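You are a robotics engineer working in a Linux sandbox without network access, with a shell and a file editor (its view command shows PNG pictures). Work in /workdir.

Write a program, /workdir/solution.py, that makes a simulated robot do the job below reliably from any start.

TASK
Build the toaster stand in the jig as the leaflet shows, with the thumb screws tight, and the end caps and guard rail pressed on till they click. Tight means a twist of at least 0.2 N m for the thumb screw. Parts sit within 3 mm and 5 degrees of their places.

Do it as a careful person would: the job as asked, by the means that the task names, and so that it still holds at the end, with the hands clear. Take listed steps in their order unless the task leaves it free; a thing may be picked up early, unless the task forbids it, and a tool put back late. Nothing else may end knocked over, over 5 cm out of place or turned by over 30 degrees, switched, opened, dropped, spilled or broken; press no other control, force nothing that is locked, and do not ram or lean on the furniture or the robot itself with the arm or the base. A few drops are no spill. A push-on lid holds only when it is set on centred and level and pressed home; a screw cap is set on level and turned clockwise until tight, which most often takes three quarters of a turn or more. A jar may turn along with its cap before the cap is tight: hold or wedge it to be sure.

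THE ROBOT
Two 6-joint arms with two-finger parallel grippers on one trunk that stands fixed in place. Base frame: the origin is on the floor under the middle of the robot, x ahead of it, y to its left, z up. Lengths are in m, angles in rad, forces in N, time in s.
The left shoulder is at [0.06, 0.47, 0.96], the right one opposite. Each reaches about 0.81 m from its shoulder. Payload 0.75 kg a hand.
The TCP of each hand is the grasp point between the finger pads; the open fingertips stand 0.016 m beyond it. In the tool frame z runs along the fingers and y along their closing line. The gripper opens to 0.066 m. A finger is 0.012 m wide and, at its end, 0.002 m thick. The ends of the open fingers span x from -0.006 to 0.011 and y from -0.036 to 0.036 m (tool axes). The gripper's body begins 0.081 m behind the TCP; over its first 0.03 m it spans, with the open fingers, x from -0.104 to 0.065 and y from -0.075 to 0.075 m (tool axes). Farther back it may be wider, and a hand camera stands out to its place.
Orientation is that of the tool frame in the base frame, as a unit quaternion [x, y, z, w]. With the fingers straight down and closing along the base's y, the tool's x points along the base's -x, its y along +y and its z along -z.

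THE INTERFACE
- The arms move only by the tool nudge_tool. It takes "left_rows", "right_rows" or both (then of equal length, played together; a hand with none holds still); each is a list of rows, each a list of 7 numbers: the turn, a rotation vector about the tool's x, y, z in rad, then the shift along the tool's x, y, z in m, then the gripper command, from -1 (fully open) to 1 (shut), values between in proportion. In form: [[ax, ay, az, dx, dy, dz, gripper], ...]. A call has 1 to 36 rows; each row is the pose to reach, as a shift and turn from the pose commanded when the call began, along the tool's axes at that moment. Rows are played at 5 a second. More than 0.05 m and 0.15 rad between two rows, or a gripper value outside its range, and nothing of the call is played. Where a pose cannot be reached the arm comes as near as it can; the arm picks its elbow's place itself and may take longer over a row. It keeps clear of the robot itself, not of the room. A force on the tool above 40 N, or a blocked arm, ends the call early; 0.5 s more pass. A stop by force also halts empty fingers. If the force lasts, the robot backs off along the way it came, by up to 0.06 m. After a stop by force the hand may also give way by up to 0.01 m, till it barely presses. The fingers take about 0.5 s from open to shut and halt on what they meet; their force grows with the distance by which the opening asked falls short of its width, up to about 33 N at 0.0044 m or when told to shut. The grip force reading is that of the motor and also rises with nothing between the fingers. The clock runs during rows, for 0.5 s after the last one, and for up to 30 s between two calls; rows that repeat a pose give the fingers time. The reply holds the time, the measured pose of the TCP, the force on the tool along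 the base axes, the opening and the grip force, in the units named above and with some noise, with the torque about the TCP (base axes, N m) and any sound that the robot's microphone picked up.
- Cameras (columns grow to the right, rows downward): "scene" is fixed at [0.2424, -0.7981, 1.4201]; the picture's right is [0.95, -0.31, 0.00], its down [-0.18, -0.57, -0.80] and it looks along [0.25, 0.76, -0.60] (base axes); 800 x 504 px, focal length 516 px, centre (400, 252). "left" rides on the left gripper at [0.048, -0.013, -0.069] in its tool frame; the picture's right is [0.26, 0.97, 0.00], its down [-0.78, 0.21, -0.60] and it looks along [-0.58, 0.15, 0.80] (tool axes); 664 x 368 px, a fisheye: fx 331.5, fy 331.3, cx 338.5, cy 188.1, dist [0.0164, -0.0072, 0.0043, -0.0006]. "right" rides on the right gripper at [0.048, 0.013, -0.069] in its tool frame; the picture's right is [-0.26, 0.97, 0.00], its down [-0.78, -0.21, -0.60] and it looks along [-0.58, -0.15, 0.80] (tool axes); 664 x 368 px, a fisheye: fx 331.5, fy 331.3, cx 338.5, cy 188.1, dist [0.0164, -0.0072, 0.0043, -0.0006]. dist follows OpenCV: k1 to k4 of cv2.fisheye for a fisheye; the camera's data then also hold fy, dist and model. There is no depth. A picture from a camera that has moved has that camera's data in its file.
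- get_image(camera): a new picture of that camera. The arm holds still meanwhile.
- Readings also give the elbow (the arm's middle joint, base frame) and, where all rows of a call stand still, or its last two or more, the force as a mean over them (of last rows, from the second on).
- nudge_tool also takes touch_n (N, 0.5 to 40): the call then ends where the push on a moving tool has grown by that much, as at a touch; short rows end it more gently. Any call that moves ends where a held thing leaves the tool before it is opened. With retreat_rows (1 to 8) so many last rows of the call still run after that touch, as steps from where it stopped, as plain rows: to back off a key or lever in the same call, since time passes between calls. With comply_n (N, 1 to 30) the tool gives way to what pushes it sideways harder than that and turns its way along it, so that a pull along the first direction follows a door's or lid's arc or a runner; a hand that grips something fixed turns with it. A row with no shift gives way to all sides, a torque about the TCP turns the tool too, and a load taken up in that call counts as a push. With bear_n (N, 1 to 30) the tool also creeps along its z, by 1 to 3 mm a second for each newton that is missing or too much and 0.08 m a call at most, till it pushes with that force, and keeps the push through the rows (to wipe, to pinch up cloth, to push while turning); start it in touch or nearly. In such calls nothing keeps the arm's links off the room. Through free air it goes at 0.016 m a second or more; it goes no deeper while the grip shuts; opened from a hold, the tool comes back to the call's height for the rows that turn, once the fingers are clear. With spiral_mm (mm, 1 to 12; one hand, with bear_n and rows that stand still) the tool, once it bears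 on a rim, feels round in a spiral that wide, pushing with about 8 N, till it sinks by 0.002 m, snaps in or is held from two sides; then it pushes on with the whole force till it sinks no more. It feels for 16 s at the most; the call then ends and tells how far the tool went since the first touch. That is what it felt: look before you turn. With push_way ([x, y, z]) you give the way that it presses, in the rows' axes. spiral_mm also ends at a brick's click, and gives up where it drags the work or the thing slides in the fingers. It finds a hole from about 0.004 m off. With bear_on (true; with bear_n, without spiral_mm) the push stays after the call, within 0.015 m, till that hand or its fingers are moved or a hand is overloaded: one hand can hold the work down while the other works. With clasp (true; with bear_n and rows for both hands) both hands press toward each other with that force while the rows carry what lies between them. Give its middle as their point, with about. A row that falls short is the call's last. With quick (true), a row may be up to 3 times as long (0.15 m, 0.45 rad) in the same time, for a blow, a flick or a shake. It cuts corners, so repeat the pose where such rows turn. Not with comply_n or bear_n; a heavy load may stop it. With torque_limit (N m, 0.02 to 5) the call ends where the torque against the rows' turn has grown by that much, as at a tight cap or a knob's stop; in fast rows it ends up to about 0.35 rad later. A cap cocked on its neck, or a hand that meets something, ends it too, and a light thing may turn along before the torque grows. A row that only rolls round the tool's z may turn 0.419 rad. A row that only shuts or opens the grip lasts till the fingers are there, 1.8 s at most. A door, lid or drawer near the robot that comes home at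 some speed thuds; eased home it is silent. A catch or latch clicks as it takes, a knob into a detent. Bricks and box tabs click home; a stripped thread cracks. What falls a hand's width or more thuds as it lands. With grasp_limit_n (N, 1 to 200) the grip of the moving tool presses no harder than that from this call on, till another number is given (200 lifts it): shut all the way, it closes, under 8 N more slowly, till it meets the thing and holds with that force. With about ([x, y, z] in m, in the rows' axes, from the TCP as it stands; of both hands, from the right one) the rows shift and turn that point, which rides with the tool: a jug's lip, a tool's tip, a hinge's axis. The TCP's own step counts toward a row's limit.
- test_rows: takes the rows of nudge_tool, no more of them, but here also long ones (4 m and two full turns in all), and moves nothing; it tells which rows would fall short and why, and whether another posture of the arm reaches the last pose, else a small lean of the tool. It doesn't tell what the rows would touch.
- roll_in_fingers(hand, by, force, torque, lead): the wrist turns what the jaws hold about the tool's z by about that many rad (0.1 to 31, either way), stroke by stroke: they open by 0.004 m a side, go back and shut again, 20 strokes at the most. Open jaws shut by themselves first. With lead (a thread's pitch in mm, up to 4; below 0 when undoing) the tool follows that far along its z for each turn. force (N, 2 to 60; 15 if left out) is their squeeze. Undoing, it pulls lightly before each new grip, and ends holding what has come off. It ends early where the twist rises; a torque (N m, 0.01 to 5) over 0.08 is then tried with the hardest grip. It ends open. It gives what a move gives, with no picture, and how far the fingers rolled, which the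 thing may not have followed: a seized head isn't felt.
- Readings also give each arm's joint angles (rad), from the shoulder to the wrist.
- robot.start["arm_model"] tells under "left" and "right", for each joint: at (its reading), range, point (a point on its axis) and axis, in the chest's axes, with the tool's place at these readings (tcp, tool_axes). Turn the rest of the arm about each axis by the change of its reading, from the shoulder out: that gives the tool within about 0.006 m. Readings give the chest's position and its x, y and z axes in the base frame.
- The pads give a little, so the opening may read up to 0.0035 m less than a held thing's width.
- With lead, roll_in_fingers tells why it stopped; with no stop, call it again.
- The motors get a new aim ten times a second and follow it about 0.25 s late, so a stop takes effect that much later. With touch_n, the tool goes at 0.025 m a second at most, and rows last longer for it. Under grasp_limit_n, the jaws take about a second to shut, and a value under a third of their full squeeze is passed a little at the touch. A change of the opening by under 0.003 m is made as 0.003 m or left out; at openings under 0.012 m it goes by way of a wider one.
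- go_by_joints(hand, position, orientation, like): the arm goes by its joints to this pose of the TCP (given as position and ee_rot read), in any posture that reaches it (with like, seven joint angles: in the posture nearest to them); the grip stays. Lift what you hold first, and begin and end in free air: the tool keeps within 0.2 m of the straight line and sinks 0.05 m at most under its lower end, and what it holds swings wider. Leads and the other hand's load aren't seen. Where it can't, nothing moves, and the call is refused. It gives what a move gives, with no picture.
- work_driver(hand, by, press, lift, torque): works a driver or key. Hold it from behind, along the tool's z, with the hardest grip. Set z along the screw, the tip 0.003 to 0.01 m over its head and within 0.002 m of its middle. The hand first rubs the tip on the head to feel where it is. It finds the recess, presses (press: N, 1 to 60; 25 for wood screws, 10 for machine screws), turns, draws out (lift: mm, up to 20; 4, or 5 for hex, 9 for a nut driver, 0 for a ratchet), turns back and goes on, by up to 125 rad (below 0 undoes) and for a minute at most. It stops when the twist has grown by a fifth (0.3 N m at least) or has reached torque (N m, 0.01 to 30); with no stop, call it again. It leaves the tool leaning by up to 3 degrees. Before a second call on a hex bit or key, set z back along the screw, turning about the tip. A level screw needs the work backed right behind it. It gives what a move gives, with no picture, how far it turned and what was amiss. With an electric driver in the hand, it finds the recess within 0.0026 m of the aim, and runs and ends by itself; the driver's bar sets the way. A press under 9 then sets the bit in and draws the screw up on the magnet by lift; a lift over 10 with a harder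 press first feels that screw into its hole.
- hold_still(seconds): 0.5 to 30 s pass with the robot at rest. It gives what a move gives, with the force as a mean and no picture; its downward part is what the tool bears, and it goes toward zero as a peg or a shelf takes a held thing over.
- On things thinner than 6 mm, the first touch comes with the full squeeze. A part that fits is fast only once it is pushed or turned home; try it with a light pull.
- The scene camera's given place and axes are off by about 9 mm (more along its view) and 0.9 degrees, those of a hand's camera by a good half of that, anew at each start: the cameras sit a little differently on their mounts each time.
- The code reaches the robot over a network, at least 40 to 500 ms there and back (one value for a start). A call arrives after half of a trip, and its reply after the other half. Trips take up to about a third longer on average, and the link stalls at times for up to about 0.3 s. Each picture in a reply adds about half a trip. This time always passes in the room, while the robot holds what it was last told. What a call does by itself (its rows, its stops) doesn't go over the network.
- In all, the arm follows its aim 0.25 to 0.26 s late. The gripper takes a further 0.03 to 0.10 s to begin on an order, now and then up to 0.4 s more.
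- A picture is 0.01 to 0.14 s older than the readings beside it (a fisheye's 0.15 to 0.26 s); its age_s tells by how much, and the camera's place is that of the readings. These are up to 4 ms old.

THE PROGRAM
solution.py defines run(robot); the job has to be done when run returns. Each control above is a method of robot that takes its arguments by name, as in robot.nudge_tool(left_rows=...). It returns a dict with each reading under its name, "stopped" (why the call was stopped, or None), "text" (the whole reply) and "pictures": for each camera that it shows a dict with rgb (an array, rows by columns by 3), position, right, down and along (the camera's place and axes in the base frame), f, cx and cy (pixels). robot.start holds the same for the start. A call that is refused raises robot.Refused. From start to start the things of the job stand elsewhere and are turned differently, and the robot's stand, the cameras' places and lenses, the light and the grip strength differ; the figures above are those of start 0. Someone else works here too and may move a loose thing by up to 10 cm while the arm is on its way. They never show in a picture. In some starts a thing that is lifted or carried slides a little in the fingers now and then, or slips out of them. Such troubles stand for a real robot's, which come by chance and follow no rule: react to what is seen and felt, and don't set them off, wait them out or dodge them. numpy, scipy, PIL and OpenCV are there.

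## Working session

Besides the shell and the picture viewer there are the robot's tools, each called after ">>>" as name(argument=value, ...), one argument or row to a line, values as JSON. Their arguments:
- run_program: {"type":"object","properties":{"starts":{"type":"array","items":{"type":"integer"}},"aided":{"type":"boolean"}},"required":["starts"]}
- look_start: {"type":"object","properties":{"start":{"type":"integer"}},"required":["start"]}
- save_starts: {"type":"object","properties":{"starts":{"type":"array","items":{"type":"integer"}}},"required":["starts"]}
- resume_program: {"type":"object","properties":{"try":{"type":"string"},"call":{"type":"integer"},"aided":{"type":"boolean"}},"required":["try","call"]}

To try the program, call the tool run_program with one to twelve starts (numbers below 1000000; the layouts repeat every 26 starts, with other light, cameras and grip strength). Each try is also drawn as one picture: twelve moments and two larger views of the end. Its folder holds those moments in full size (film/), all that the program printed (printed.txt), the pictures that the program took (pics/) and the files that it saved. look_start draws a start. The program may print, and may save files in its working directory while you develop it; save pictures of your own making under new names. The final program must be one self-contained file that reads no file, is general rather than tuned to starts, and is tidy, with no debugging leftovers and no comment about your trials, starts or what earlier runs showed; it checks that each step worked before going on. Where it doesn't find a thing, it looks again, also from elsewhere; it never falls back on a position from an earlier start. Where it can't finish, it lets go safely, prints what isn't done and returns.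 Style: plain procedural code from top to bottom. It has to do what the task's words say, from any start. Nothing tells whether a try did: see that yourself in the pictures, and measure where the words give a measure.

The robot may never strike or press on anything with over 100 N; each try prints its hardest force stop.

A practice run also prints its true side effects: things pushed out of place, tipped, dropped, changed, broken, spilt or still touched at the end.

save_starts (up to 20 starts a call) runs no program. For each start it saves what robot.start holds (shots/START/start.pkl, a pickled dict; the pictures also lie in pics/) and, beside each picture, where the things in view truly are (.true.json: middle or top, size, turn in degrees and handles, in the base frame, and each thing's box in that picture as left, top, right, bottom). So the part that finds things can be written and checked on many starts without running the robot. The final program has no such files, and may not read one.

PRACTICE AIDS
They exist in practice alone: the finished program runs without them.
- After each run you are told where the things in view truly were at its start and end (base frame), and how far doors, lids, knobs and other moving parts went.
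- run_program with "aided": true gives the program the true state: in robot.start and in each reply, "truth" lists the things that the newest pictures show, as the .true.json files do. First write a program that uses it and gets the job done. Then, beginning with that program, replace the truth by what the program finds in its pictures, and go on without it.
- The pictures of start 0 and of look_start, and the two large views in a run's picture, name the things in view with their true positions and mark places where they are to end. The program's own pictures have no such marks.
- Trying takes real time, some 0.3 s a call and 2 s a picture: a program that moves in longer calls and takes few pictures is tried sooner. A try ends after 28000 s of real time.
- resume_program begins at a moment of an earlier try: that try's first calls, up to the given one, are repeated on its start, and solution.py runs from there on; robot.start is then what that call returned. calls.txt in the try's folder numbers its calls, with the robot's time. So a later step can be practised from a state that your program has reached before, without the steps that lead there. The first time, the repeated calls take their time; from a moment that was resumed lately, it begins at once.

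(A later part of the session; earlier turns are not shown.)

```bash
cd /workdir; cat > tr.py <<'E'
import json,sys,pickle
def things(s):
    out={}
    for c in ('scene','left','right'):
        for t in json.load(open(f'shots/{s}/pics/000_{c}.true.json'))['things']:
            out[(t['name'],tuple(t['centre']))]=t
    return sorted(out.values(),key=lambda t:(t['name'],t['centre'][1]))
if __name__=='__main__':
  for s in map(int,sys.argv[1:]):
    d=pickle.load(open(f'shots/{s}/start.pkl','rb'))
    print('start',s,'chest',d['chest position'],d['chest axes'][0],'cam',d['pictures']['scene']['position'],d['pictures']['scene']['f'], 'sh',d['arm_model']['left']['point'][1],d['arm_model']['right']['point'][1])
    for t in things(s):
        print('  ',t['name'],t['centre'],t['yaw'],t['tilt'],t['foot_top_z'],{k:v for k,v in t.items() if k not in('name','centre','yaw','tilt','foot_top_z','box','size')})
E
python3 tr.py 0 26 1 27 2 3 4
```

```text
start 0 chest [-0.0, 0.0, 0.9599] [1.0, 0.0, 0.0] cam [ 0.2424 -0.7981  1.4201] 515.8 sh [0.06, 0.47, 0.0] [0.06, -0.47, 0.0]
   assembly jig [0.603, -0.04, 0.764] -90.0 0 [0.74, 0.788] {}
   cross brace [0.518, -0.356, 0.764] 0.0 0 [0.757, 0.772] {}
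   cross brace [0.518, -0.312, 0.764] 0.0 0 [0.757, 0.772] {}
   cross brace [0.456, -0.26, 0.764] 5.0 3 [0.749, 0.778] {}
   end cap [0.406, -0.032, 0.758] 35.0 0 [0.749, 0.767] {}
   guard rail [0.523, 0.415, 0.781] 0.0 0 [0.749, 0.813] {}
   side frame [0.518, -0.475, 0.851] 90.0 0 [0.749, 0.954] {}
   side frame [0.518, -0.41, 0.851] 90.0 0 [0.749, 0.954] {}
   steel shelf [0.523, 0.272, 0.77] 0.0 0 [0.761, 0.779] {}
   thumb screw [0.361, 0.067, 0.77] -90.0 0 [0.751, 0.79] {}
   thumb screw [0.413, 0.147, 0.763] 87.0 159 [0.74, 0.786] {}
   utensil hook [0.436, -0.188, 0.754] 140.0 82 [0.743, 0.765] {}
   utensil hook [0.418, -0.09, 0.784] -90.0 2 [0.755, 0.813] {}
   utensil hook [0.418, 0.01, 0.784] -90.0 2 [0.755, 0.813] {}
   utensil hook [0.394, 0.04, 0.754] 84.0 83 [0.744, 0.765] {}
   utensil hook [0.414, 0.094, 0.754] -103.0 83 [0.744, 0.765] {}
start 26 chest [-0.0, -0.0002, 0.96] [1.0, 0.0, 0.0] cam [ 0.3635 -0.8242  1.4166] 509.3 sh [0.06, 0.47, 0.0] [0.06, -0.47, 0.0]
   assembly jig [0.603, -0.04, 0.764] -90.0 0 [0.74, 0.788] {}
   cross brace [0.518, -0.356, 0.764] 0.0 0 [0.757, 0.772] {}
   cross brace [0.518, -0.312, 0.764] 0.0 0 [0.757, 0.772] {}
   cross brace [0.456, -0.26, 0.764] 5.0 3 [0.749, 0.778] {}
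   end cap [0.406, -0.032, 0.758] 35.0 0 [0.749, 0.767] {}
   guard rail [0.523, 0.415, 0.781] 0.0 0 [0.749, 0.813] {}
   side frame [0.518, -0.475, 0.851] 90.0 0 [0.749, 0.954] {}
   side frame [0.518, -0.41, 0.851] 90.0 0 [0.749, 0.954] {}
   steel shelf [0.523, 0.272, 0.77] 0.0 0 [0.761, 0.779] {}
   thumb screw [0.361, 0.067, 0.77] -90.0 0 [0.751, 0.79] {}
   thumb screw [0.413, 0.147, 0.763] 87.0 159 [0.74, 0.786] {}
   utensil hook [0.436, -0.188, 0.754] 140.0 82 [0.743, 0.765] {}
   utensil hook [0.418, -0.09, 0.784] -90.0 2 [0.755, 0.813] {}
   utensil hook [0.418, 0.01, 0.784] -90.0 2 [0.755, 0.813] {}
   utensil hook [0.394, 0.04, 0.754] 84.0 83 [0.744, 0.765] {}
   utensil hook [0.414, 0.094, 0.754] -103.0 83 [0.744, 0.765] {}
start 1 chest [0.0, -0.0001, 0.9601] [1.0, 0.0004, 0.0] cam [0.2569 0.0873 1.8525] 594.4 sh [0.06, 0.47, 0.0] [0.06, -0.47, 0.0]
   assembly jig [0.553, -0.04, 0.764] -90.0 0 [0.74, 0.788] {}
   cross brace [0.468, -0.356, 0.764] 0.0 0 [0.757, 0.772] {}
   cross brace [0.468, -0.312, 0.764] 0.0 0 [0.757, 0.772] {}
   cross brace [0.447, -0.261, 0.764] 179.0 0 [0.757, 0.772] {}
   end cap [0.311, -0.072, 0.758] -90.0 0 [0.749, 0.767] {}
   guard rail [0.473, 0.415, 0.781] 0.0 0 [0.749, 0.813] {}
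   side frame [0.468, -0.475, 0.851] 90.0 0 [0.749, 0.954] {}
   side frame [0.468, -0.41, 0.851] 90.0 0 [0.749, 0.954] {}
   steel shelf [0.473, 0.272, 0.77] 0.0 0 [0.761, 0.779] {}
   thumb screw [0.311, 0.067, 0.77] -90.0 0 [0.751, 0.79] {}
   thumb screw [0.311, 0.113, 0.77] -90.0 0 [0.751, 0.79] {}
   utensil hook [0.376, -0.194, 0.754] -64.0 83 [0.744, 0.765] {}
   utensil hook [0.352, -0.13, 0.754] 75.0 83 [0.744, 0.765] {}
   utensil hook [0.354, 0.006, 0.754] -161.0 83 [0.744, 0.765] {}
   utensil hook [0.344, 0.071, 0.754] -98.0 83 [0.744, 0.765] {}
   utensil hook [0.4, 0.119, 0.749] -179.0 90 [0.74, 0.758] {}
start 27 chest [0.0002, -0.0, 0.9599] [1.0, 0.0, 0.0] cam [0.2584 0.7392 1.4597] 526.4 sh [0.06, 0.47, 0.0] [0.06, -0.47, 0.0]
   assembly jig [0.553, -0.04, 0.764] -90.0 0 [0.74, 0.788] {}
   cross brace [0.468, -0.356, 0.764] 0.0 0 [0.757, 0.772] {}
   cross brace [0.468, -0.312, 0.764] 0.0 0 [0.757, 0.772] {}
   cross brace [0.447, -0.261, 0.764] 179.0 0 [0.757, 0.772] {}
   end cap [0.311, -0.072, 0.758] -90.0 0 [0.749, 0.767] {}
   guard rail [0.473, 0.415, 0.781] 0.0 0 [0.749, 0.813] {}
   side frame [0.468, -0.475, 0.851] 90.0 0 [0.749, 0.954] {}
   side frame [0.468, -0.41, 0.851] 90.0 0 [0.749, 0.954] {}
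   steel shelf [0.473, 0.272, 0.77] 0.0 0 [0.761, 0.779] {}
   thumb screw [0.311, 0.067, 0.77] -90.0 0 [0.751, 0.79] {}
   thumb screw [0.311, 0.113, 0.77] -90.0 0 [0.751, 0.79] {}
   utensil hook [0.376, -0.194, 0.754] -64.0 83 [0.744, 0.765] {}
   utensil hook [0.352, -0.13, 0.754] 75.0 83 [0.744, 0.765] {}
   utensil hook [0.354, 0.006, 0.754] -161.0 83 [0.744, 0.765] {}
   utensil hook [0.344, 0.071, 0.754] -98.0 83 [0.744, 0.765] {}
   utensil hook [0.4, 0.119, 0.749] -179.0 90 [0.74, 0.758] {}
start 2 chest [0.0001, -0.0, 0.96] [1.0, 0.0, 0.0] cam [ 0.0276 -1.0901  1.5941] 692.4 sh [0.06, 0.47, 0.0] [0.06, -0.47, 0.0]
   assembly jig [0.603, -0.09, 0.764] -90.0 0 [0.74, 0.788] {}
   cross brace [0.518, -0.406, 0.764] 0.0 0 [0.757, 0.772] {}
   cross brace [0.518, -0.362, 0.764] 0.0 0 [0.757, 0.772] {}
   cross brace [0.518, -0.318, 0.764] 0.0 0 [0.757, 0.772] {}
   end cap [0.361, -0.122, 0.758] -90.0 0 [0.749, 0.767] {}
   guard rail [0.523, 0.365, 0.781] 0.0 0 [0.749, 0.813] {}
   side frame [0.518, -0.525, 0.851] 90.0 0 [0.749, 0.954] {}
   side frame [0.518, -0.46, 0.851] 90.0 0 [0.749, 0.954] {}
   steel shelf [0.523, 0.222, 0.77] 0.0 0 [0.761, 0.779] {}
   thumb screw [0.399, -0.032, 0.758] 95.0 69 [0.737, 0.779] {}
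   thumb screw [0.342, 0.068, 0.758] -127.0 69 [0.737, 0.779] {}
   utensil hook [0.435, -0.262, 0.754] 125.0 83 [0.735, 0.773] {}
   utensil hook [0.396, -0.176, 0.754] 69.0 83 [0.744, 0.765] {}
   utensil hook [0.397, -0.109, 0.754] 111.0 83 [0.744, 0.765] {}
   utensil hook [0.386, 0.034, 0.754] -34.0 83 [0.744, 0.765] {}
   utensil hook [0.43, 0.065, 0.754] -173.0 82 [0.743, 0.765] {}
start 3 chest [-0.0, -0.0001, 0.9601] [1.0, 0.0, 0.0] cam [-0.0997  0.3877  1.4872] 626.6 sh [0.06, 0.47, 0.0] [0.06, -0.47, 0.0]
   assembly jig [0.573, -0.189, 0.764] 93.0 0 [0.74, 0.788] {}
   cross brace [0.468, -0.506, 0.764] 0.0 0 [0.757, 0.772] {}
   cross brace [0.468, -0.462, 0.764] 0.0 0 [0.757, 0.772] {}
   cross brace [0.468, -0.418, 0.764] 0.0 0 [0.757, 0.772] {}
   end cap [0.311, -0.222, 0.758] -90.0 0 [0.749, 0.767] {}
   guard rail [0.468, 0.262, 0.781] 2.0 0 [0.749, 0.813] {}
   side frame [0.468, -0.625, 0.851] 90.0 0 [0.749, 0.954] {}
   side frame [0.468, -0.56, 0.851] 90.0 0 [0.749, 0.954] {}
   steel shelf [0.472, 0.119, 0.77] 2.0 0 [0.761, 0.779] {}
   thumb screw [0.311, -0.083, 0.77] -90.0 0 [0.751, 0.79] {}
   thumb screw [0.346, -0.044, 0.758] -167.0 69 [0.736, 0.781] {}
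   utensil hook [0.396, -0.354, 0.752] 159.0 90 [0.74, 0.763] {}
   utensil hook [0.351, -0.304, 0.754] -134.0 83 [0.744, 0.765] {}
   utensil hook [0.349, -0.25, 0.754] 133.0 83 [0.744, 0.765] {}
   utensil hook [0.368, -0.19, 0.784] -90.0 2 [0.755, 0.813] {}
   utensil hook [0.349, -0.112, 0.754] -180.0 83 [0.744, 0.765] {}
start 4 chest [0.0001, -0.0001, 0.9599] [1.0, 0.0004, 0.0] cam [ 0.3331 -0.7369  1.509 ] 459.0 sh [0.06, 0.47, 0.0] [0.06, -0.47, 0.0]
   assembly jig [0.603, -0.04, 0.764] -90.0 0 [0.74, 0.788] {}
   cross brace [0.53, -0.345, 0.764] 0.0 0 [0.757, 0.772] {}
   cross brace [0.524, -0.296, 0.764] 175.0 0 [0.757, 0.772] {}
   cross brace [0.53, -0.257, 0.764] 0.0 0 [0.757, 0.772] {}
   end cap [0.361, -0.072, 0.758] -90.0 0 [0.749, 0.767] {}
   guard rail [0.527, 0.411, 0.781] 1.0 0 [0.749, 0.813] {}
   side frame [0.53, -0.464, 0.851] 90.0 0 [0.749, 0.954] {}
   side frame [0.53, -0.399, 0.851] 90.0 0 [0.749, 0.954] {}
   steel shelf [0.529, 0.268, 0.77] 1.0 0 [0.761, 0.779] {}
   thumb screw [0.342, 0.048, 0.757] 134.0 104 [0.737, 0.777] {}
   thumb screw [0.37, 0.09, 0.758] 6.0 69 [0.739, 0.778] {}
   utensil hook [0.424, -0.177, 0.754] 101.0 83 [0.744, 0.765] {}
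   utensil hook [0.418, -0.14, 0.784] -90.0 2 [0.755, 0.813] {}
   utensil hook [0.418, -0.09, 0.784] -90.0 2 [0.755, 0.813] {}
   utensil hook [0.418, 0.06, 0.784] -90.0 2 [0.755, 0.813] {}
   utensil hook [0.407, 0.107, 0.754] 68.0 83 [0.744, 0.765] {}
```

View /workdir/runs/003_start1/pics/000_scene.png

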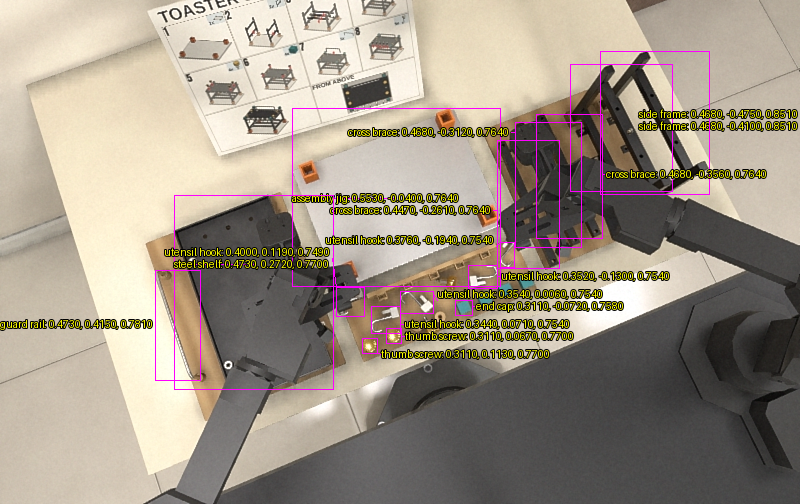

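```bash
cd /workdir; python3 - <<'E'
from tr import *
for s in range(26):
    d=pickle.load(open(f'shots/{s}/start.pkl','rb'))
    T=things(s)
    ab={'assembly jig':'J','cross brace':'B','end cap':'C','guard rail':'G','side frame':'F','steel shelf':'S','thumb screw':'T','utensil hook':'H'}
    print(s,'cam',d['pictures']['scene']['position'].round(2),'L',d['left_position'],'R',d['right_position'])
    print('    '+' '.join(f"{ab.get(t['name'],t['name'])}({t['centre'][0]*1000:.0f},{t['centre'][1]*1000:.0f},{t['centre'][2]*1000:.0f};{t['yaw']:.0f},{t['tilt']})" for t in T))
E
```

```text
0 cam [ 0.24 -0.8   1.42] L [0.3333, 0.1177, 1.0442] R [0.264, -0.1164, 1.0664]
    J(603,-40,764;-90,0) B(518,-356,764;0,0) B(518,-312,764;0,0) B(456,-260,764;5,3) C(406,-32,758;35,0) G(523,415,781;0,0) F(518,-475,851;90,0) F(518,-410,851;90,0) S(523,272,770;0,0) T(361,67,770;-90,0) T(413,147,763;87,159) H(436,-188,754;140,82) H(418,-90,784;-90,2) H(418,10,784;-90,2) H(394,40,754;84,83) H(414,94,754;-103,83)
1 cam [0.26 0.09 1.85] L [0.3816, 0.1686, 0.9827] R [0.372, -0.1888, 1.0091]
    J(553,-40,764;-90,0) B(468,-356,764;0,0) B(468,-312,764;0,0) B(447,-261,764;179,0) C(311,-72,758;-90,0) G(473,415,781;0,0) F(468,-475,851;90,0) F(468,-410,851;90,0) S(473,272,770;0,0) T(311,67,770;-90,0) T(311,113,770;-90,0) H(376,-194,754;-64,83) H(352,-130,754;75,83) H(354,6,754;-161,83) H(344,71,754;-98,83) H(400,119,749;-179,90)
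2 cam [ 0.03 -1.09  1.59] L [0.3439, 0.0754, 0.9913] R [0.4766, -0.3494, 0.9792]
    J(603,-90,764;-90,0) B(518,-406,764;0,0) B(518,-362,764;0,0) B(518,-318,764;0,0) C(361,-122,758;-90,0) G(523,365,781;0,0) F(518,-525,851;90,0) F(518,-460,851;90,0) S(523,222,770;0,0) T(399,-32,758;95,69) T(342,68,758;-127,69) H(435,-262,754;125,83) H(396,-176,754;69,83) H(397,-109,754;111,83) H(386,34,754;-34,83) H(430,65,754;-173,82)
3 cam [-0.1   0.39  1.49] L [0.3509, -0.0204, 0.9523] R [0.3564, -0.4695, 0.9983]
    J(573,-189,764;93,0) B(468,-506,764;0,0) B(468,-462,764;0,0) B(468,-418,764;0,0) C(311,-222,758;-90,0) G(468,262,781;2,0) F(468,-625,851;90,0) F(468,-560,851;90,0) S(472,119,770;2,0) T(311,-83,770;-90,0) T(346,-44,758;-167,69) H(396,-354,752;159,90) H(351,-304,754;-134,83) H(349,-250,754;133,83) H(368,-190,784;-90,2) H(349,-112,754;-180,83)
4 cam [ 0.33 -0.74  1.51] L [0.3232, 0.1428, 1.0074] R [0.3132, -0.1617, 1.0761]
    J(603,-40,764;-90,0) B(530,-345,764;0,0) B(524,-296,764;175,0) B(530,-257,764;0,0) C(361,-72,758;-90,0) G(527,411,781;1,0) F(530,-464,851;90,0) F(530,-399,851;90,0) S(529,268,770;1,0) T(342,48,757;134,104) T(370,90,758;6,69) H(424,-177,754;101,83) H(418,-140,784;-90,2) H(418,-90,784;-90,2) H(418,60,784;-90,2) H(407,107,754;68,83)
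5 cam [0.26 0.71 1.5 ] L [0.3244, 0.1392, 1.0027] R [0.3768, -0.1775, 1.0043]
    J(553,-40,764;-90,0) B(468,-356,764;0,0) B(468,-312,764;0,0) B(468,-268,764;0,0) C(311,-72,758;-90,0) G(473,415,781;0,0) F(468,-475,851;90,0) F(468,-410,851;90,0) S(473,272,770;0,0) T(282,93,755;129,98) T(379,118,758;12,69) H(396,-180,765;53,80) H(351,-144,754;-164,83) H(354,8,754;82,83) H(285,122,760;-150,38) H(311,144,756;-65,81)
6 cam [-0.04  0.45  1.95] L [0.3513, -0.0059, 0.9513] R [0.3473, -0.3543, 0.9898]
    J(553,-190,764;-90,0) B(468,-506,764;0,0) B(468,-462,764;0,0) B(468,-418,764;0,0) C(311,-222,758;-90,0) G(473,265,781;0,0) F(468,-625,851;90,0) F(468,-560,851;90,0) S(473,122,770;0,0) T(311,-83,770;-90,0) T(277,-66,749;23,69) H(377,-347,754;123,83) H(355,-225,754;17,83) H(368,-190,784;-90,2) H(352,-117,754;-6,83) H(368,-90,784;-90,2)
7 cam [-0.03 -1.11  1.72] L [0.286, -0.0272, 0.9519] R [0.3895, -0.4107, 1.0095]
    J(553,-190,764;-90,0) B(468,-506,764;0,0) B(468,-462,764;0,0) B(546,-374,747;1,0) C(311,-222,758;-90,0) G(473,265,781;0,0) F(468,-625,851;90,0) F(468,-560,851;90,0) S(473,122,770;0,0) T(311,-83,770;-90,0) T(311,-37,770;-90,0) H(369,-270,754;-102,83) H(368,-240,784;-92,2) H(368,-190,784;-90,2) H(374,-145,784;37,7) H(363,-41,754;150,83)
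8 cam [0.07 0.24 1.67] L [0.3511, 0.0186, 0.9513] R [0.3749, -0.3816, 1.0264]
    J(603,-140,764;-90,0) B(518,-456,764;0,0) B(518,-412,764;0,0) B(518,-368,764;0,0) C(361,-172,758;-90,0) G(526,310,781;0,0) F(518,-575,851;90,0) F(518,-510,851;90,0) S(525,167,770;0,0) T(380,-12,758;76,69) T(361,13,770;-90,0) H(412,-281,754;-39,83) H(418,-240,784;-90,2) H(418,-190,784;-90,2) H(420,-134,754;-131,83) H(415,-2,754;93,83)
9 cam [ 0.02 -0.84  1.22] L [0.2744, 0.0901, 1.0579] R [0.3576, -0.2141, 1.0561]
    J(553,-40,764;-90,0) B(488,-354,764;-1,0) B(490,-310,764;-1,0) B(491,-266,764;-1,0) C(302,-72,758;-89,0) G(499,412,781;1,0) F(486,-473,851;89,0) F(487,-409,851;89,0) S(501,269,770;1,0) T(299,67,770;-89,0) T(298,113,770;-89,0) H(351,-170,754;92,83) H(361,-139,784;-89,2) H(402,-38,756;-165,80) H(337,-19,755;-6,87) H(378,118,754;156,106)
10 cam [ 0.12 -1.22  1.7 ] L [0.3511, -0.0078, 0.9511] R [0.3537, -0.4066, 1.0533]
    J(553,-240,764;-90,0) B(468,-556,764;0,0) B(468,-512,764;0,0) B(468,-468,764;0,0) C(311,-272,758;-90,0) G(473,215,781;0,0) F(468,-675,851;90,0) F(468,-610,851;90,0) S(473,72,770;0,0) T(285,-130,758;-128,109) T(308,-53,749;61,69) H(373,-403,754;101,82) H(368,-290,784;-90,2) H(359,-227,754;81,83) H(368,-190,784;-92,1) H(373,-102,754;161,83)
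11 cam [ 0.21 -0.84  1.37] L [0.335, 0.1103, 1.0023] R [0.2613, -0.123, 1.0713]
    J(553,-40,764;-90,0) B(468,-356,764;0,0) B(468,-312,764;0,0) B(538,-254,764;169,5) C(311,-72,758;-90,0) G(466,414,781;-2,0) F(468,-475,851;90,0) F(468,-410,851;90,0) S(460,271,770;-2,0) T(311,67,770;-90,0) T(311,113,770;-90,0) H(373,-186,754;66,83) H(368,-140,784;-90,2) H(375,-97,784;34,6) H(367,-39,754;-140,83) H(372,28,754;-111,83)
12 cam [ 0.02 -0.81  1.43] L [0.3515, -0.0023, 0.9516] R [0.3836, -0.3567, 1.0127]
    J(653,-190,764;-90,0) B(568,-506,764;0,0) B(568,-462,764;0,0) B(568,-418,764;0,0) C(411,-222,758;-90,0) G(564,255,781;-1,0) F(568,-625,851;90,0) F(568,-560,851;90,0) S(563,112,770;-1,0) T(411,-83,770;-90,0) T(456,-53,758;-43,69) H(462,-355,754;119,82) H(445,-212,754;35,83) H(520,-203,768;-5,180) H(468,-140,784;-90,2) H(519,-103,768;-104,180)
13 cam [0.24 0.81 1.16] L [0.2787, 0.0759, 1.0614] R [0.3086, -0.172, 1.0554]
    J(553,-90,764;-90,0) B(468,-406,764;0,0) B(468,-362,764;0,0) B(517,-276,747;-1,180) C(311,-122,758;-90,0) G(473,365,781;0,0) F(468,-525,851;90,0) F(468,-460,851;90,0) S(473,222,770;0,0) T(288,43,756;117,100) T(347,71,758;-97,69) H(350,-254,754;111,82) H(363,-139,754;-88,83) H(367,-85,754;79,83) H(368,-40,784;-90,2) H(360,-5,754;-153,83)
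14 cam [ 0.12 -1.4   1.96] L [0.3515, 0.0014, 0.9515] R [0.3477, -0.3386, 1.0013]
    J(553,-140,764;-90,0) B(442,-454,764;2,0) B(441,-410,764;2,0) B(349,-355,764;178,7) C(308,-172,758;-89,0) G(460,310,781;2,0) F(445,-573,851;92,0) F(444,-508,851;92,0) S(464,167,770;2,0) T(274,-41,754;162,51) T(305,13,770;-89,0) H(358,-288,754;93,83) H(366,-239,784;-89,2) H(365,-139,784;-89,2) H(364,-89,784;-89,2) H(363,-39,784;-89,2)
15 cam [ 0.29 -0.91  1.42] L [0.2879, 0.0063, 1.0384] R [0.3811, -0.3507, 1.0434]
    J(553,-140,764;-90,0) B(441,-452,764;2,0) B(452,-400,764;-179,0) B(437,-364,764;2,0) C(311,-172,758;-90,0) G(473,315,781;0,0) F(445,-571,851;92,0) F(443,-506,851;92,0) S(473,172,770;0,0) T(311,-33,770;-90,0) T(301,52,753;86,90) H(357,-272,754;167,83) H(368,-140,784;-90,2) H(351,-109,754;179,83) H(368,-40,784;-90,2) H(348,14,754;35,83)
16 cam [ 0.02 -1.13  1.72] L [0.351, -0.0163, 0.9513] R [0.3032, -0.4235, 1.0278]
    J(603,-240,764;-90,0) B(518,-556,764;0,0) B(518,-512,764;0,0) B(443,-477,764;1,4) C(361,-272,758;-90,0) G(523,215,781;0,0) F(518,-675,851;90,0) F(518,-610,851;90,0) S(523,72,770;0,0) T(361,-87,770;-90,0) T(404,-81,758;-130,69) H(447,-428,745;169,83) H(401,-353,754;63,83) H(406,-284,754;11,83) H(457,-244,768;0,180) H(333,-129,752;11,78)
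17 cam [ 0.04 -0.87  1.38] L [0.2868, -0.0147, 0.9514] R [0.3245, -0.4134, 1.0813]
    J(603,-190,764;-90,0) B(518,-506,764;0,0) B(518,-462,764;0,0) B(518,-418,764;0,0) C(361,-222,758;-90,0) G(523,265,781;0,0) F(518,-625,851;90,0) F(518,-560,851;90,0) S(523,122,770;0,0) T(361,-83,770;-90,0) T(436,-1,754;107,51) H(519,-367,768;-88,180) H(421,-333,754;-83,83) H(419,-267,765;-22,80) H(418,-240,784;-91,2) H(372,-21,760;-116,119)
18 cam [ 0.29 -0.8   1.46] L [0.3432, 0.0807, 1.0292] R [0.3612, -0.2087, 1.0522]
    J(553,-40,764;-90,0) B(500,-366,764;-178,0) B(468,-312,764;0,0) B(446,-275,764;2,0) C(305,-69,758;-93,0) G(496,408,781;-3,0) F(468,-475,851;90,0) F(468,-410,851;90,0) S(487,265,770;-3,0) T(313,70,770;-93,0) T(296,126,757;134,103) H(347,-176,754;82,83) H(353,-87,754;48,83) H(369,-41,784;-174,9) H(351,49,754;7,83) H(330,142,762;-162,103)
19 cam [ 0.03 -1.06  1.67] L [0.3475, 0.0541, 0.9789] R [0.4443, -0.3907, 1.0556]
    J(653,-140,764;-90,0) B(566,-447,764;0,0) B(566,-403,764;0,0) B(567,-359,764;0,0) C(411,-161,758;-90,0) G(573,315,781;0,0) F(565,-566,851;90,0) F(565,-501,851;90,0) S(573,172,770;0,0) T(488,8,758;12,69) T(413,24,770;-90,0) H(473,-310,749;73,91) H(446,-171,754;9,83) H(469,-130,784;-90,2) H(469,-80,784;-90,2) H(470,-30,784;-90,2)
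20 cam [ 0.04 -0.88  1.38] L [0.287, -0.0138, 1.0004] R [0.3546, -0.3214, 1.0465]
    J(603,-190,764;-90,0) B(518,-506,764;0,0) B(518,-462,764;0,0) B(530,-430,764;179,0) C(361,-222,758;-90,0) G(523,265,781;0,0) F(518,-625,851;90,0) F(518,-560,851;90,0) S(523,122,770;0,0) T(361,-83,770;-90,0) T(361,-37,770;-90,0) H(448,-377,745;173,83) H(406,-309,754;14,83) H(418,-190,784;-90,2) H(396,-124,754;11,83) H(443,-40,754;-148,82)
21 cam [0.29 0.66 1.6 ] L [0.2748, 0.0889, 1.0751] R [0.3039, -0.1801, 1.0797]
    J(553,-40,764;-90,0) B(468,-356,764;0,0) B(468,-312,764;0,0) B(468,-268,764;0,0) C(311,-72,758;-90,0) G(456,411,781;0,0) F(468,-475,851;90,0) F(468,-410,851;90,0) S(454,269,770;0,0) T(259,71,759;-154,180) T(351,97,758;-107,69) H(346,-197,754;173,83) H(368,-140,785;-89,0) H(350,-98,754;86,83) H(368,-40,784;-90,2) H(368,10,784;-90,2)
22 cam [ 0.14 -0.86  1.43] L [0.2867, 0.0299, 1.0428] R [0.3348, -0.2939, 1.0842]
    J(603,-140,764;-90,0) B(508,-454,764;4,0) B(505,-411,764;4,0) B(502,-367,764;4,0) C(361,-172,758;-90,0) G(523,307,781;0,0) F(516,-573,851;94,0) F(512,-509,851;94,0) S(522,164,770;0,0) T(361,-33,770;-90,0) T(342,32,757;114,105) H(429,-314,754;90,106) H(396,-215,754;99,83) H(418,-90,784;-90,2) H(418,-40,784;-90,2) H(422,3,754;-104,83)
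23 cam [ 0.21 -0.32  1.79] L [0.2821, 0.0619, 1.0822] R [0.3925, -0.2706, 0.9901]
    J(553,-40,764;-90,0) B(470,-356,764;0,0) B(470,-312,764;0,0) B(470,-268,764;0,0) C(357,-52,758;115,0) G(473,415,781;0,0) F(471,-476,851;90,0) F(470,-411,851;90,0) S(473,272,770;0,0) T(341,73,758;136,69) T(282,111,755;-136,97) H(369,-143,754;-117,83) H(417,-95,768;-9,180) H(358,-17,754;172,83) H(406,111,768;160,180) H(359,127,754;-27,83)
24 cam [ 0.15 -0.76  1.51] L [0.3411, 0.0897, 0.9982] R [0.3468, -0.2322, 0.9899]
    J(603,-90,764;-90,0) B(521,-405,764;0,0) B(522,-361,764;0,0) B(522,-317,764;0,0) C(361,-122,758;-90,0) G(523,365,781;0,0) F(521,-524,851;90,0) F(521,-459,851;90,0) S(523,222,770;0,0) T(408,-57,758;-122,69) T(374,106,749;94,69) H(446,-248,753;-33,79) H(415,-169,754;-132,83) H(418,-90,784;-90,2) H(396,10,754;-119,83) H(447,76,755;0,83)
25 cam [0.1  0.18 1.8 ] L [0.3344, 0.1102, 1.0043] R [0.3072, -0.1739, 1.0665]
    J(553,-40,764;-90,0) B(444,-354,764;-3,0) B(447,-310,764;-3,0) B(449,-266,764;-3,0) C(311,-72,758;-90,0) G(473,415,781;0,0) F(437,-473,851;87,0) F(441,-408,851;87,0) S(473,272,770;0,0) T(311,67,770;-90,0) T(311,113,770;-90,0) H(368,-140,784;-90,2) H(368,-90,784;-90,2) H(368,-40,784;-90,2) H(368,10,784;-90,2) H(373,117,754;-101,82)
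```

```bash
cd /workdir; python3 -c "
import cv2, numpy as np
ims=[cv2.imread(f'shots/{i}/pics/000_scene.png') for i in range(13,19)]
cv2.imwrite('v/c.png', np.vstack([np.hstack(ims[i:i+2]) for i in (0,2,4)]))
ims=[cv2.imread(f'shots/{i}/pics/000_scene.png') for i in range(19,25)]
cv2.imwrite('v/d.png', np.vstack([np.hstack(ims[i:i+2]) for i in (0,2,4)]))
"
```

```text
(no output)
```

View /workdir/v/c.png

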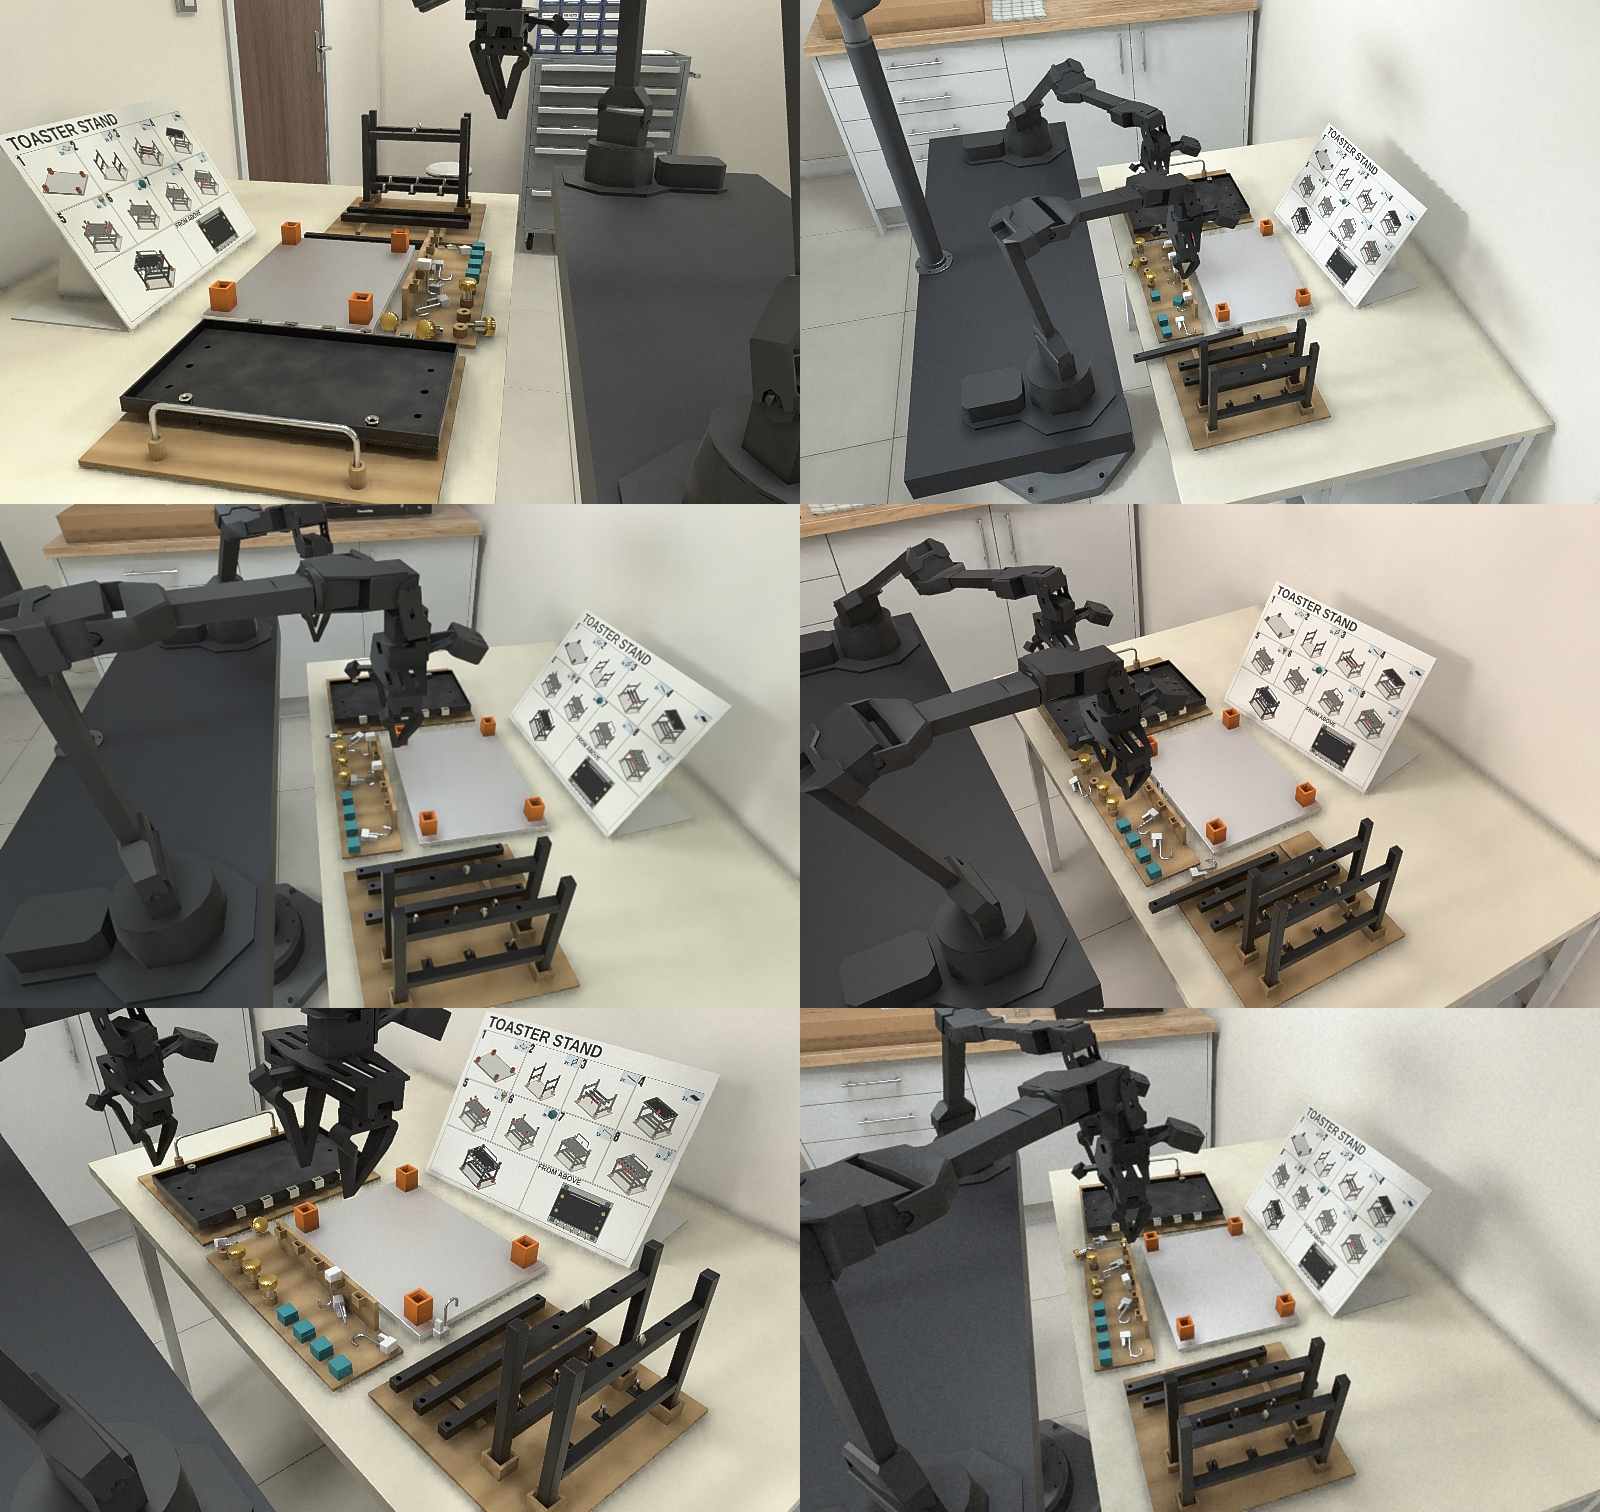

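```bash
cd /workdir; cat > solution.py <<'E'
import numpy as np, time, os, sys
from scipy.spatial.transform import Rotation as Rot

def run(robot):
    print(os.getcwd(), sys.version, os.listdir('.'), os.cpu_count())
    print([m for m in dir(robot) if not m.startswith('_')])
    st=robot.start
    print(st.keys())
    print(st.get('truth'))
    cmd={h:(np.array(st[h+'_position']),Rot.from_quat(st[h+'_ee_rot']).as_matrix()) for h in('left','right')}
    D=np.diag([-1.,1,-1])
    def go(h,p,R,g=-1):
        p0,R0=cmd[h]
        d=R0.T@(np.array(p)-p0); rv=Rot.from_matrix(R0.T@R).as_rotvec()
        n=int(max(np.linalg.norm(d)/0.03,np.linalg.norm(rv)/0.1))+1
        rows=[list(rv*i/n)+list(d*i/n)+[g] for i in range(1,n+1)]
        rows+= [rows[-1]]*2
        t=time.time()
        r=robot.nudge_tool(**{h+'_rows':rows})
        print('real',time.time()-t, 'want',p, Rot.from_matrix(R).as_quat())
        print(r['text']); print(r.keys(), r['pictures'].keys())
        cmd[h]=(np.array(p),R)
        return r
    def look(c):
        t=time.time()
        r=robot.get_image(camera=c)
        print('real',time.time()-t)
        print(r['text'],r.keys())
    Ry=lambda a:Rot.from_euler('y',a,degrees=True).as_matrix()
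    Rz=lambda a:Rot.from_euler('z',a,degrees=True).as_matrix()
    go('left',[0.35,0.3,1.0],D)
    go('right',[0.55,-0.1,1.0],Ry(-25)@D)
    look('right')
    go('right',[0.66,-0.12,0.96],Ry(-25)@D)
    look('right')
    go('right',[0.66,-0.2,0.96],Ry(-25)@D)
    look('right')
    go('right',[0.66,-0.02,0.96],Ry(-25)@D)
    look('right')
    go('right',[0.66,0.06,0.96],Ry(-25)@D)
    look('right')
    go('right',[0.64,0.06,0.88],Ry(-25)@D)
    look('right')
    go('right',[0.64,-0.12,0.88],Ry(-25)@D)
    look('right')
    look('scene')
E
```

```text
(no output)
```

>>> run_program(
  starts=[25],
  aided=true,
)

```text
start 25: the program ran to its end; ended at 17 s after 16 calls; force stops 0; side effects: none; picture: runs/004_start25/film.png
truly, at the start (base frame, m): assembly jig middle [0.553, -0.04, 0.764], turned -90.0 degrees; side frame middle [0.441, -0.408, 0.851], turned 87.0 degrees; side frame middle [0.437, -0.473, 0.851], turned 87.0 degrees; cross brace middle [0.449, -0.266, 0.764], turned -3.0 degrees; cross brace middle [0.447, -0.31, 0.764], turned -3.0 degrees; cross brace middle [0.444, -0.354, 0.764], turned -3.0 degrees; steel shelf middle [0.473, 0.272, 0.77], turned 0.0 degrees; utensil hook middle [0.373, 0.117, 0.754], turned -101.0 degrees; utensil hook middle [0.368, 0.01, 0.784], turned -90.0 degrees; utensil hook middle [0.368, -0.04, 0.784], turned -90.0 degrees; utensil hook middle [0.368, -0.09, 0.784], turned -90.0 degrees; utensil hook middle [0.368, -0.14, 0.784], turned -90.0 degrees; guard rail middle [0.473, 0.415, 0.781], turned 0.0 degrees; thumb screw middle [0.311, 0.113, 0.77], turned -90.0 degrees; end cap middle [0.311, -0.072, 0.758], turned -90.0 degrees; thumb screw middle [0.311, 0.067, 0.77], turned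 -90.0 degrees
truly, at the end (base frame, m): assembly jig middle [0.553, -0.04, 0.764], turned -90.0 degrees; side frame middle [0.441, -0.408, 0.851], turned 87.0 degrees; side frame middle [0.437, -0.473, 0.851], turned 87.0 degrees; cross brace middle [0.449, -0.266, 0.764], turned -3.0 degrees; cross brace middle [0.447, -0.31, 0.764], turned -3.0 degrees; cross brace middle [0.444, -0.354, 0.764], turned -3.0 degrees; steel shelf middle [0.473, 0.272, 0.77], turned 0.0 degrees; utensil hook middle [0.373, 0.117, 0.754], turned -101.0 degrees; utensil hook middle [0.368, 0.01, 0.784], turned -90.0 degrees; utensil hook middle [0.368, -0.04, 0.784], turned -90.0 degrees; utensil hook middle [0.368, -0.09, 0.784], turned -90.0 degrees; utensil hook middle [0.368, -0.14, 0.784], turned -90.0 degrees; guard rail middle [0.473, 0.415, 0.781], turned 0.0 degrees; thumb screw middle [0.311, 0.113, 0.77], turned -90.0 degrees; end cap middle [0.311, -0.072, 0.758], turned -90.0 degrees; thumb screw middle [0.311, 0.067, 0.77], turned -90.0 degrees
g: 0.066
right_finger_force: 0.0
right_joint angles: [0.724, 0.822, 0.0, 0.899, -0.307, 1.131, 0.812]
right_elbow: [0.2551, -0.297, 1.1209]
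right joints allow a turn about the tool's z of: [2.094, -3.84]
chest position: [0.0, -0.0001, 0.9599]
chest axes: [[1.0, 0.0, 0.0], [0.0, 1.0, 0.0], [0.0, 0.0, 1.0]]
dict_keys(['stopped', 'text', 'time', 'left_position', 'left_ee_rot', 'left_force', 'left_mean force', 'left_wrist_torque', 'left_opening', 'left_finger_force', 'left_joint angles', 'left_elbow', 'right_position', 'right_ee_rot', 'right_force', 'right_mean force', 'right_wrist_torque', 'right_opening', 'right_finger_force', 'right_joint angles', 'right_elbow', "right joints allow a turn about the tool's z of", 'chest position', 'chest axes', 'truth', 'pictures']) dict_keys([])
real 0.8770477771759033
taken dict_keys(['stopped', 'text', 'taken', 'truth', 'pictures'])
real 1.5995314121246338 want [0.64, -0.12, 0.88] [0.         0.97629601 0.         0.21643961]
time: 16.2
left_position: [0.3489, 0.3009, 0.9977]
left_ee_rot: [-0.001, 1.0, -0.002, -0.002]
left_force: [5.3, -3.1, 0.6]
left_mean force: [4.91, -3.02, 0.35]
left_wrist_torque: [0.12, 0.08, -0.02]
left_opening: 0.066
left_finger_force: 0.0
left_joint angles: [0.525, -0.056, 0.0, 1.847, 0.005, 1.354, 0.525]
left_elbow: [0.097, 0.449, 1.2631]
right_position: [0.5557, -0.2804, 0.8973]
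right_ee_rot: [0.001, 0.979, -0.001, 0.206]
right_force: [14.5, 6.6, -3.3]
right_mean force: [14.07, 6.49, -2.79]
right_wrist_torque: [-0.22, 0.17, -0.03]
right_opening: 0.066
right_finger_force: 0.1
right_joint angles: [0.429, 0.449, 0.0, 1.552, -0.244, 0.777, 0.574]
right_elbow: [0.2271, -0.394, 1.2049]
right joints allow a turn about the tool's z of: [2.443, -3.491]
chest position: [0.0, -0.0001, 0.9599]
chest axes: [[1.0, 0.0, 0.0], [0.0, 1.0, 0.0], [0.0, 0.0, 1.0]]
dict_keys(['stopped', 'text', 'time', 'left_position', 'left_ee_rot', 'left_force', 'left_mean force', 'left_wrist_torque', 'left_opening', 'left_finger_force', 'left_joint angles', 'left_elbow', 'right_position', 'right_ee_rot', 'right_force', 'right_mean force', 'right_wrist_torque', 'right_opening', 'right_finger_force', 'right_joint angles', 'right_elbow', "right joints allow a turn about the tool's z of", 'chest position', 'chest axes', 'truth', 'pictures']) dict_keys([])
real 1.117448329925537
taken dict_keys(['stopped', 'text', 'taken', 'truth', 'pictures'])
real 0.7511193752288818
taken dict_keys(['stopped', 'text', 'taken', 'truth', 'pictures'])
```

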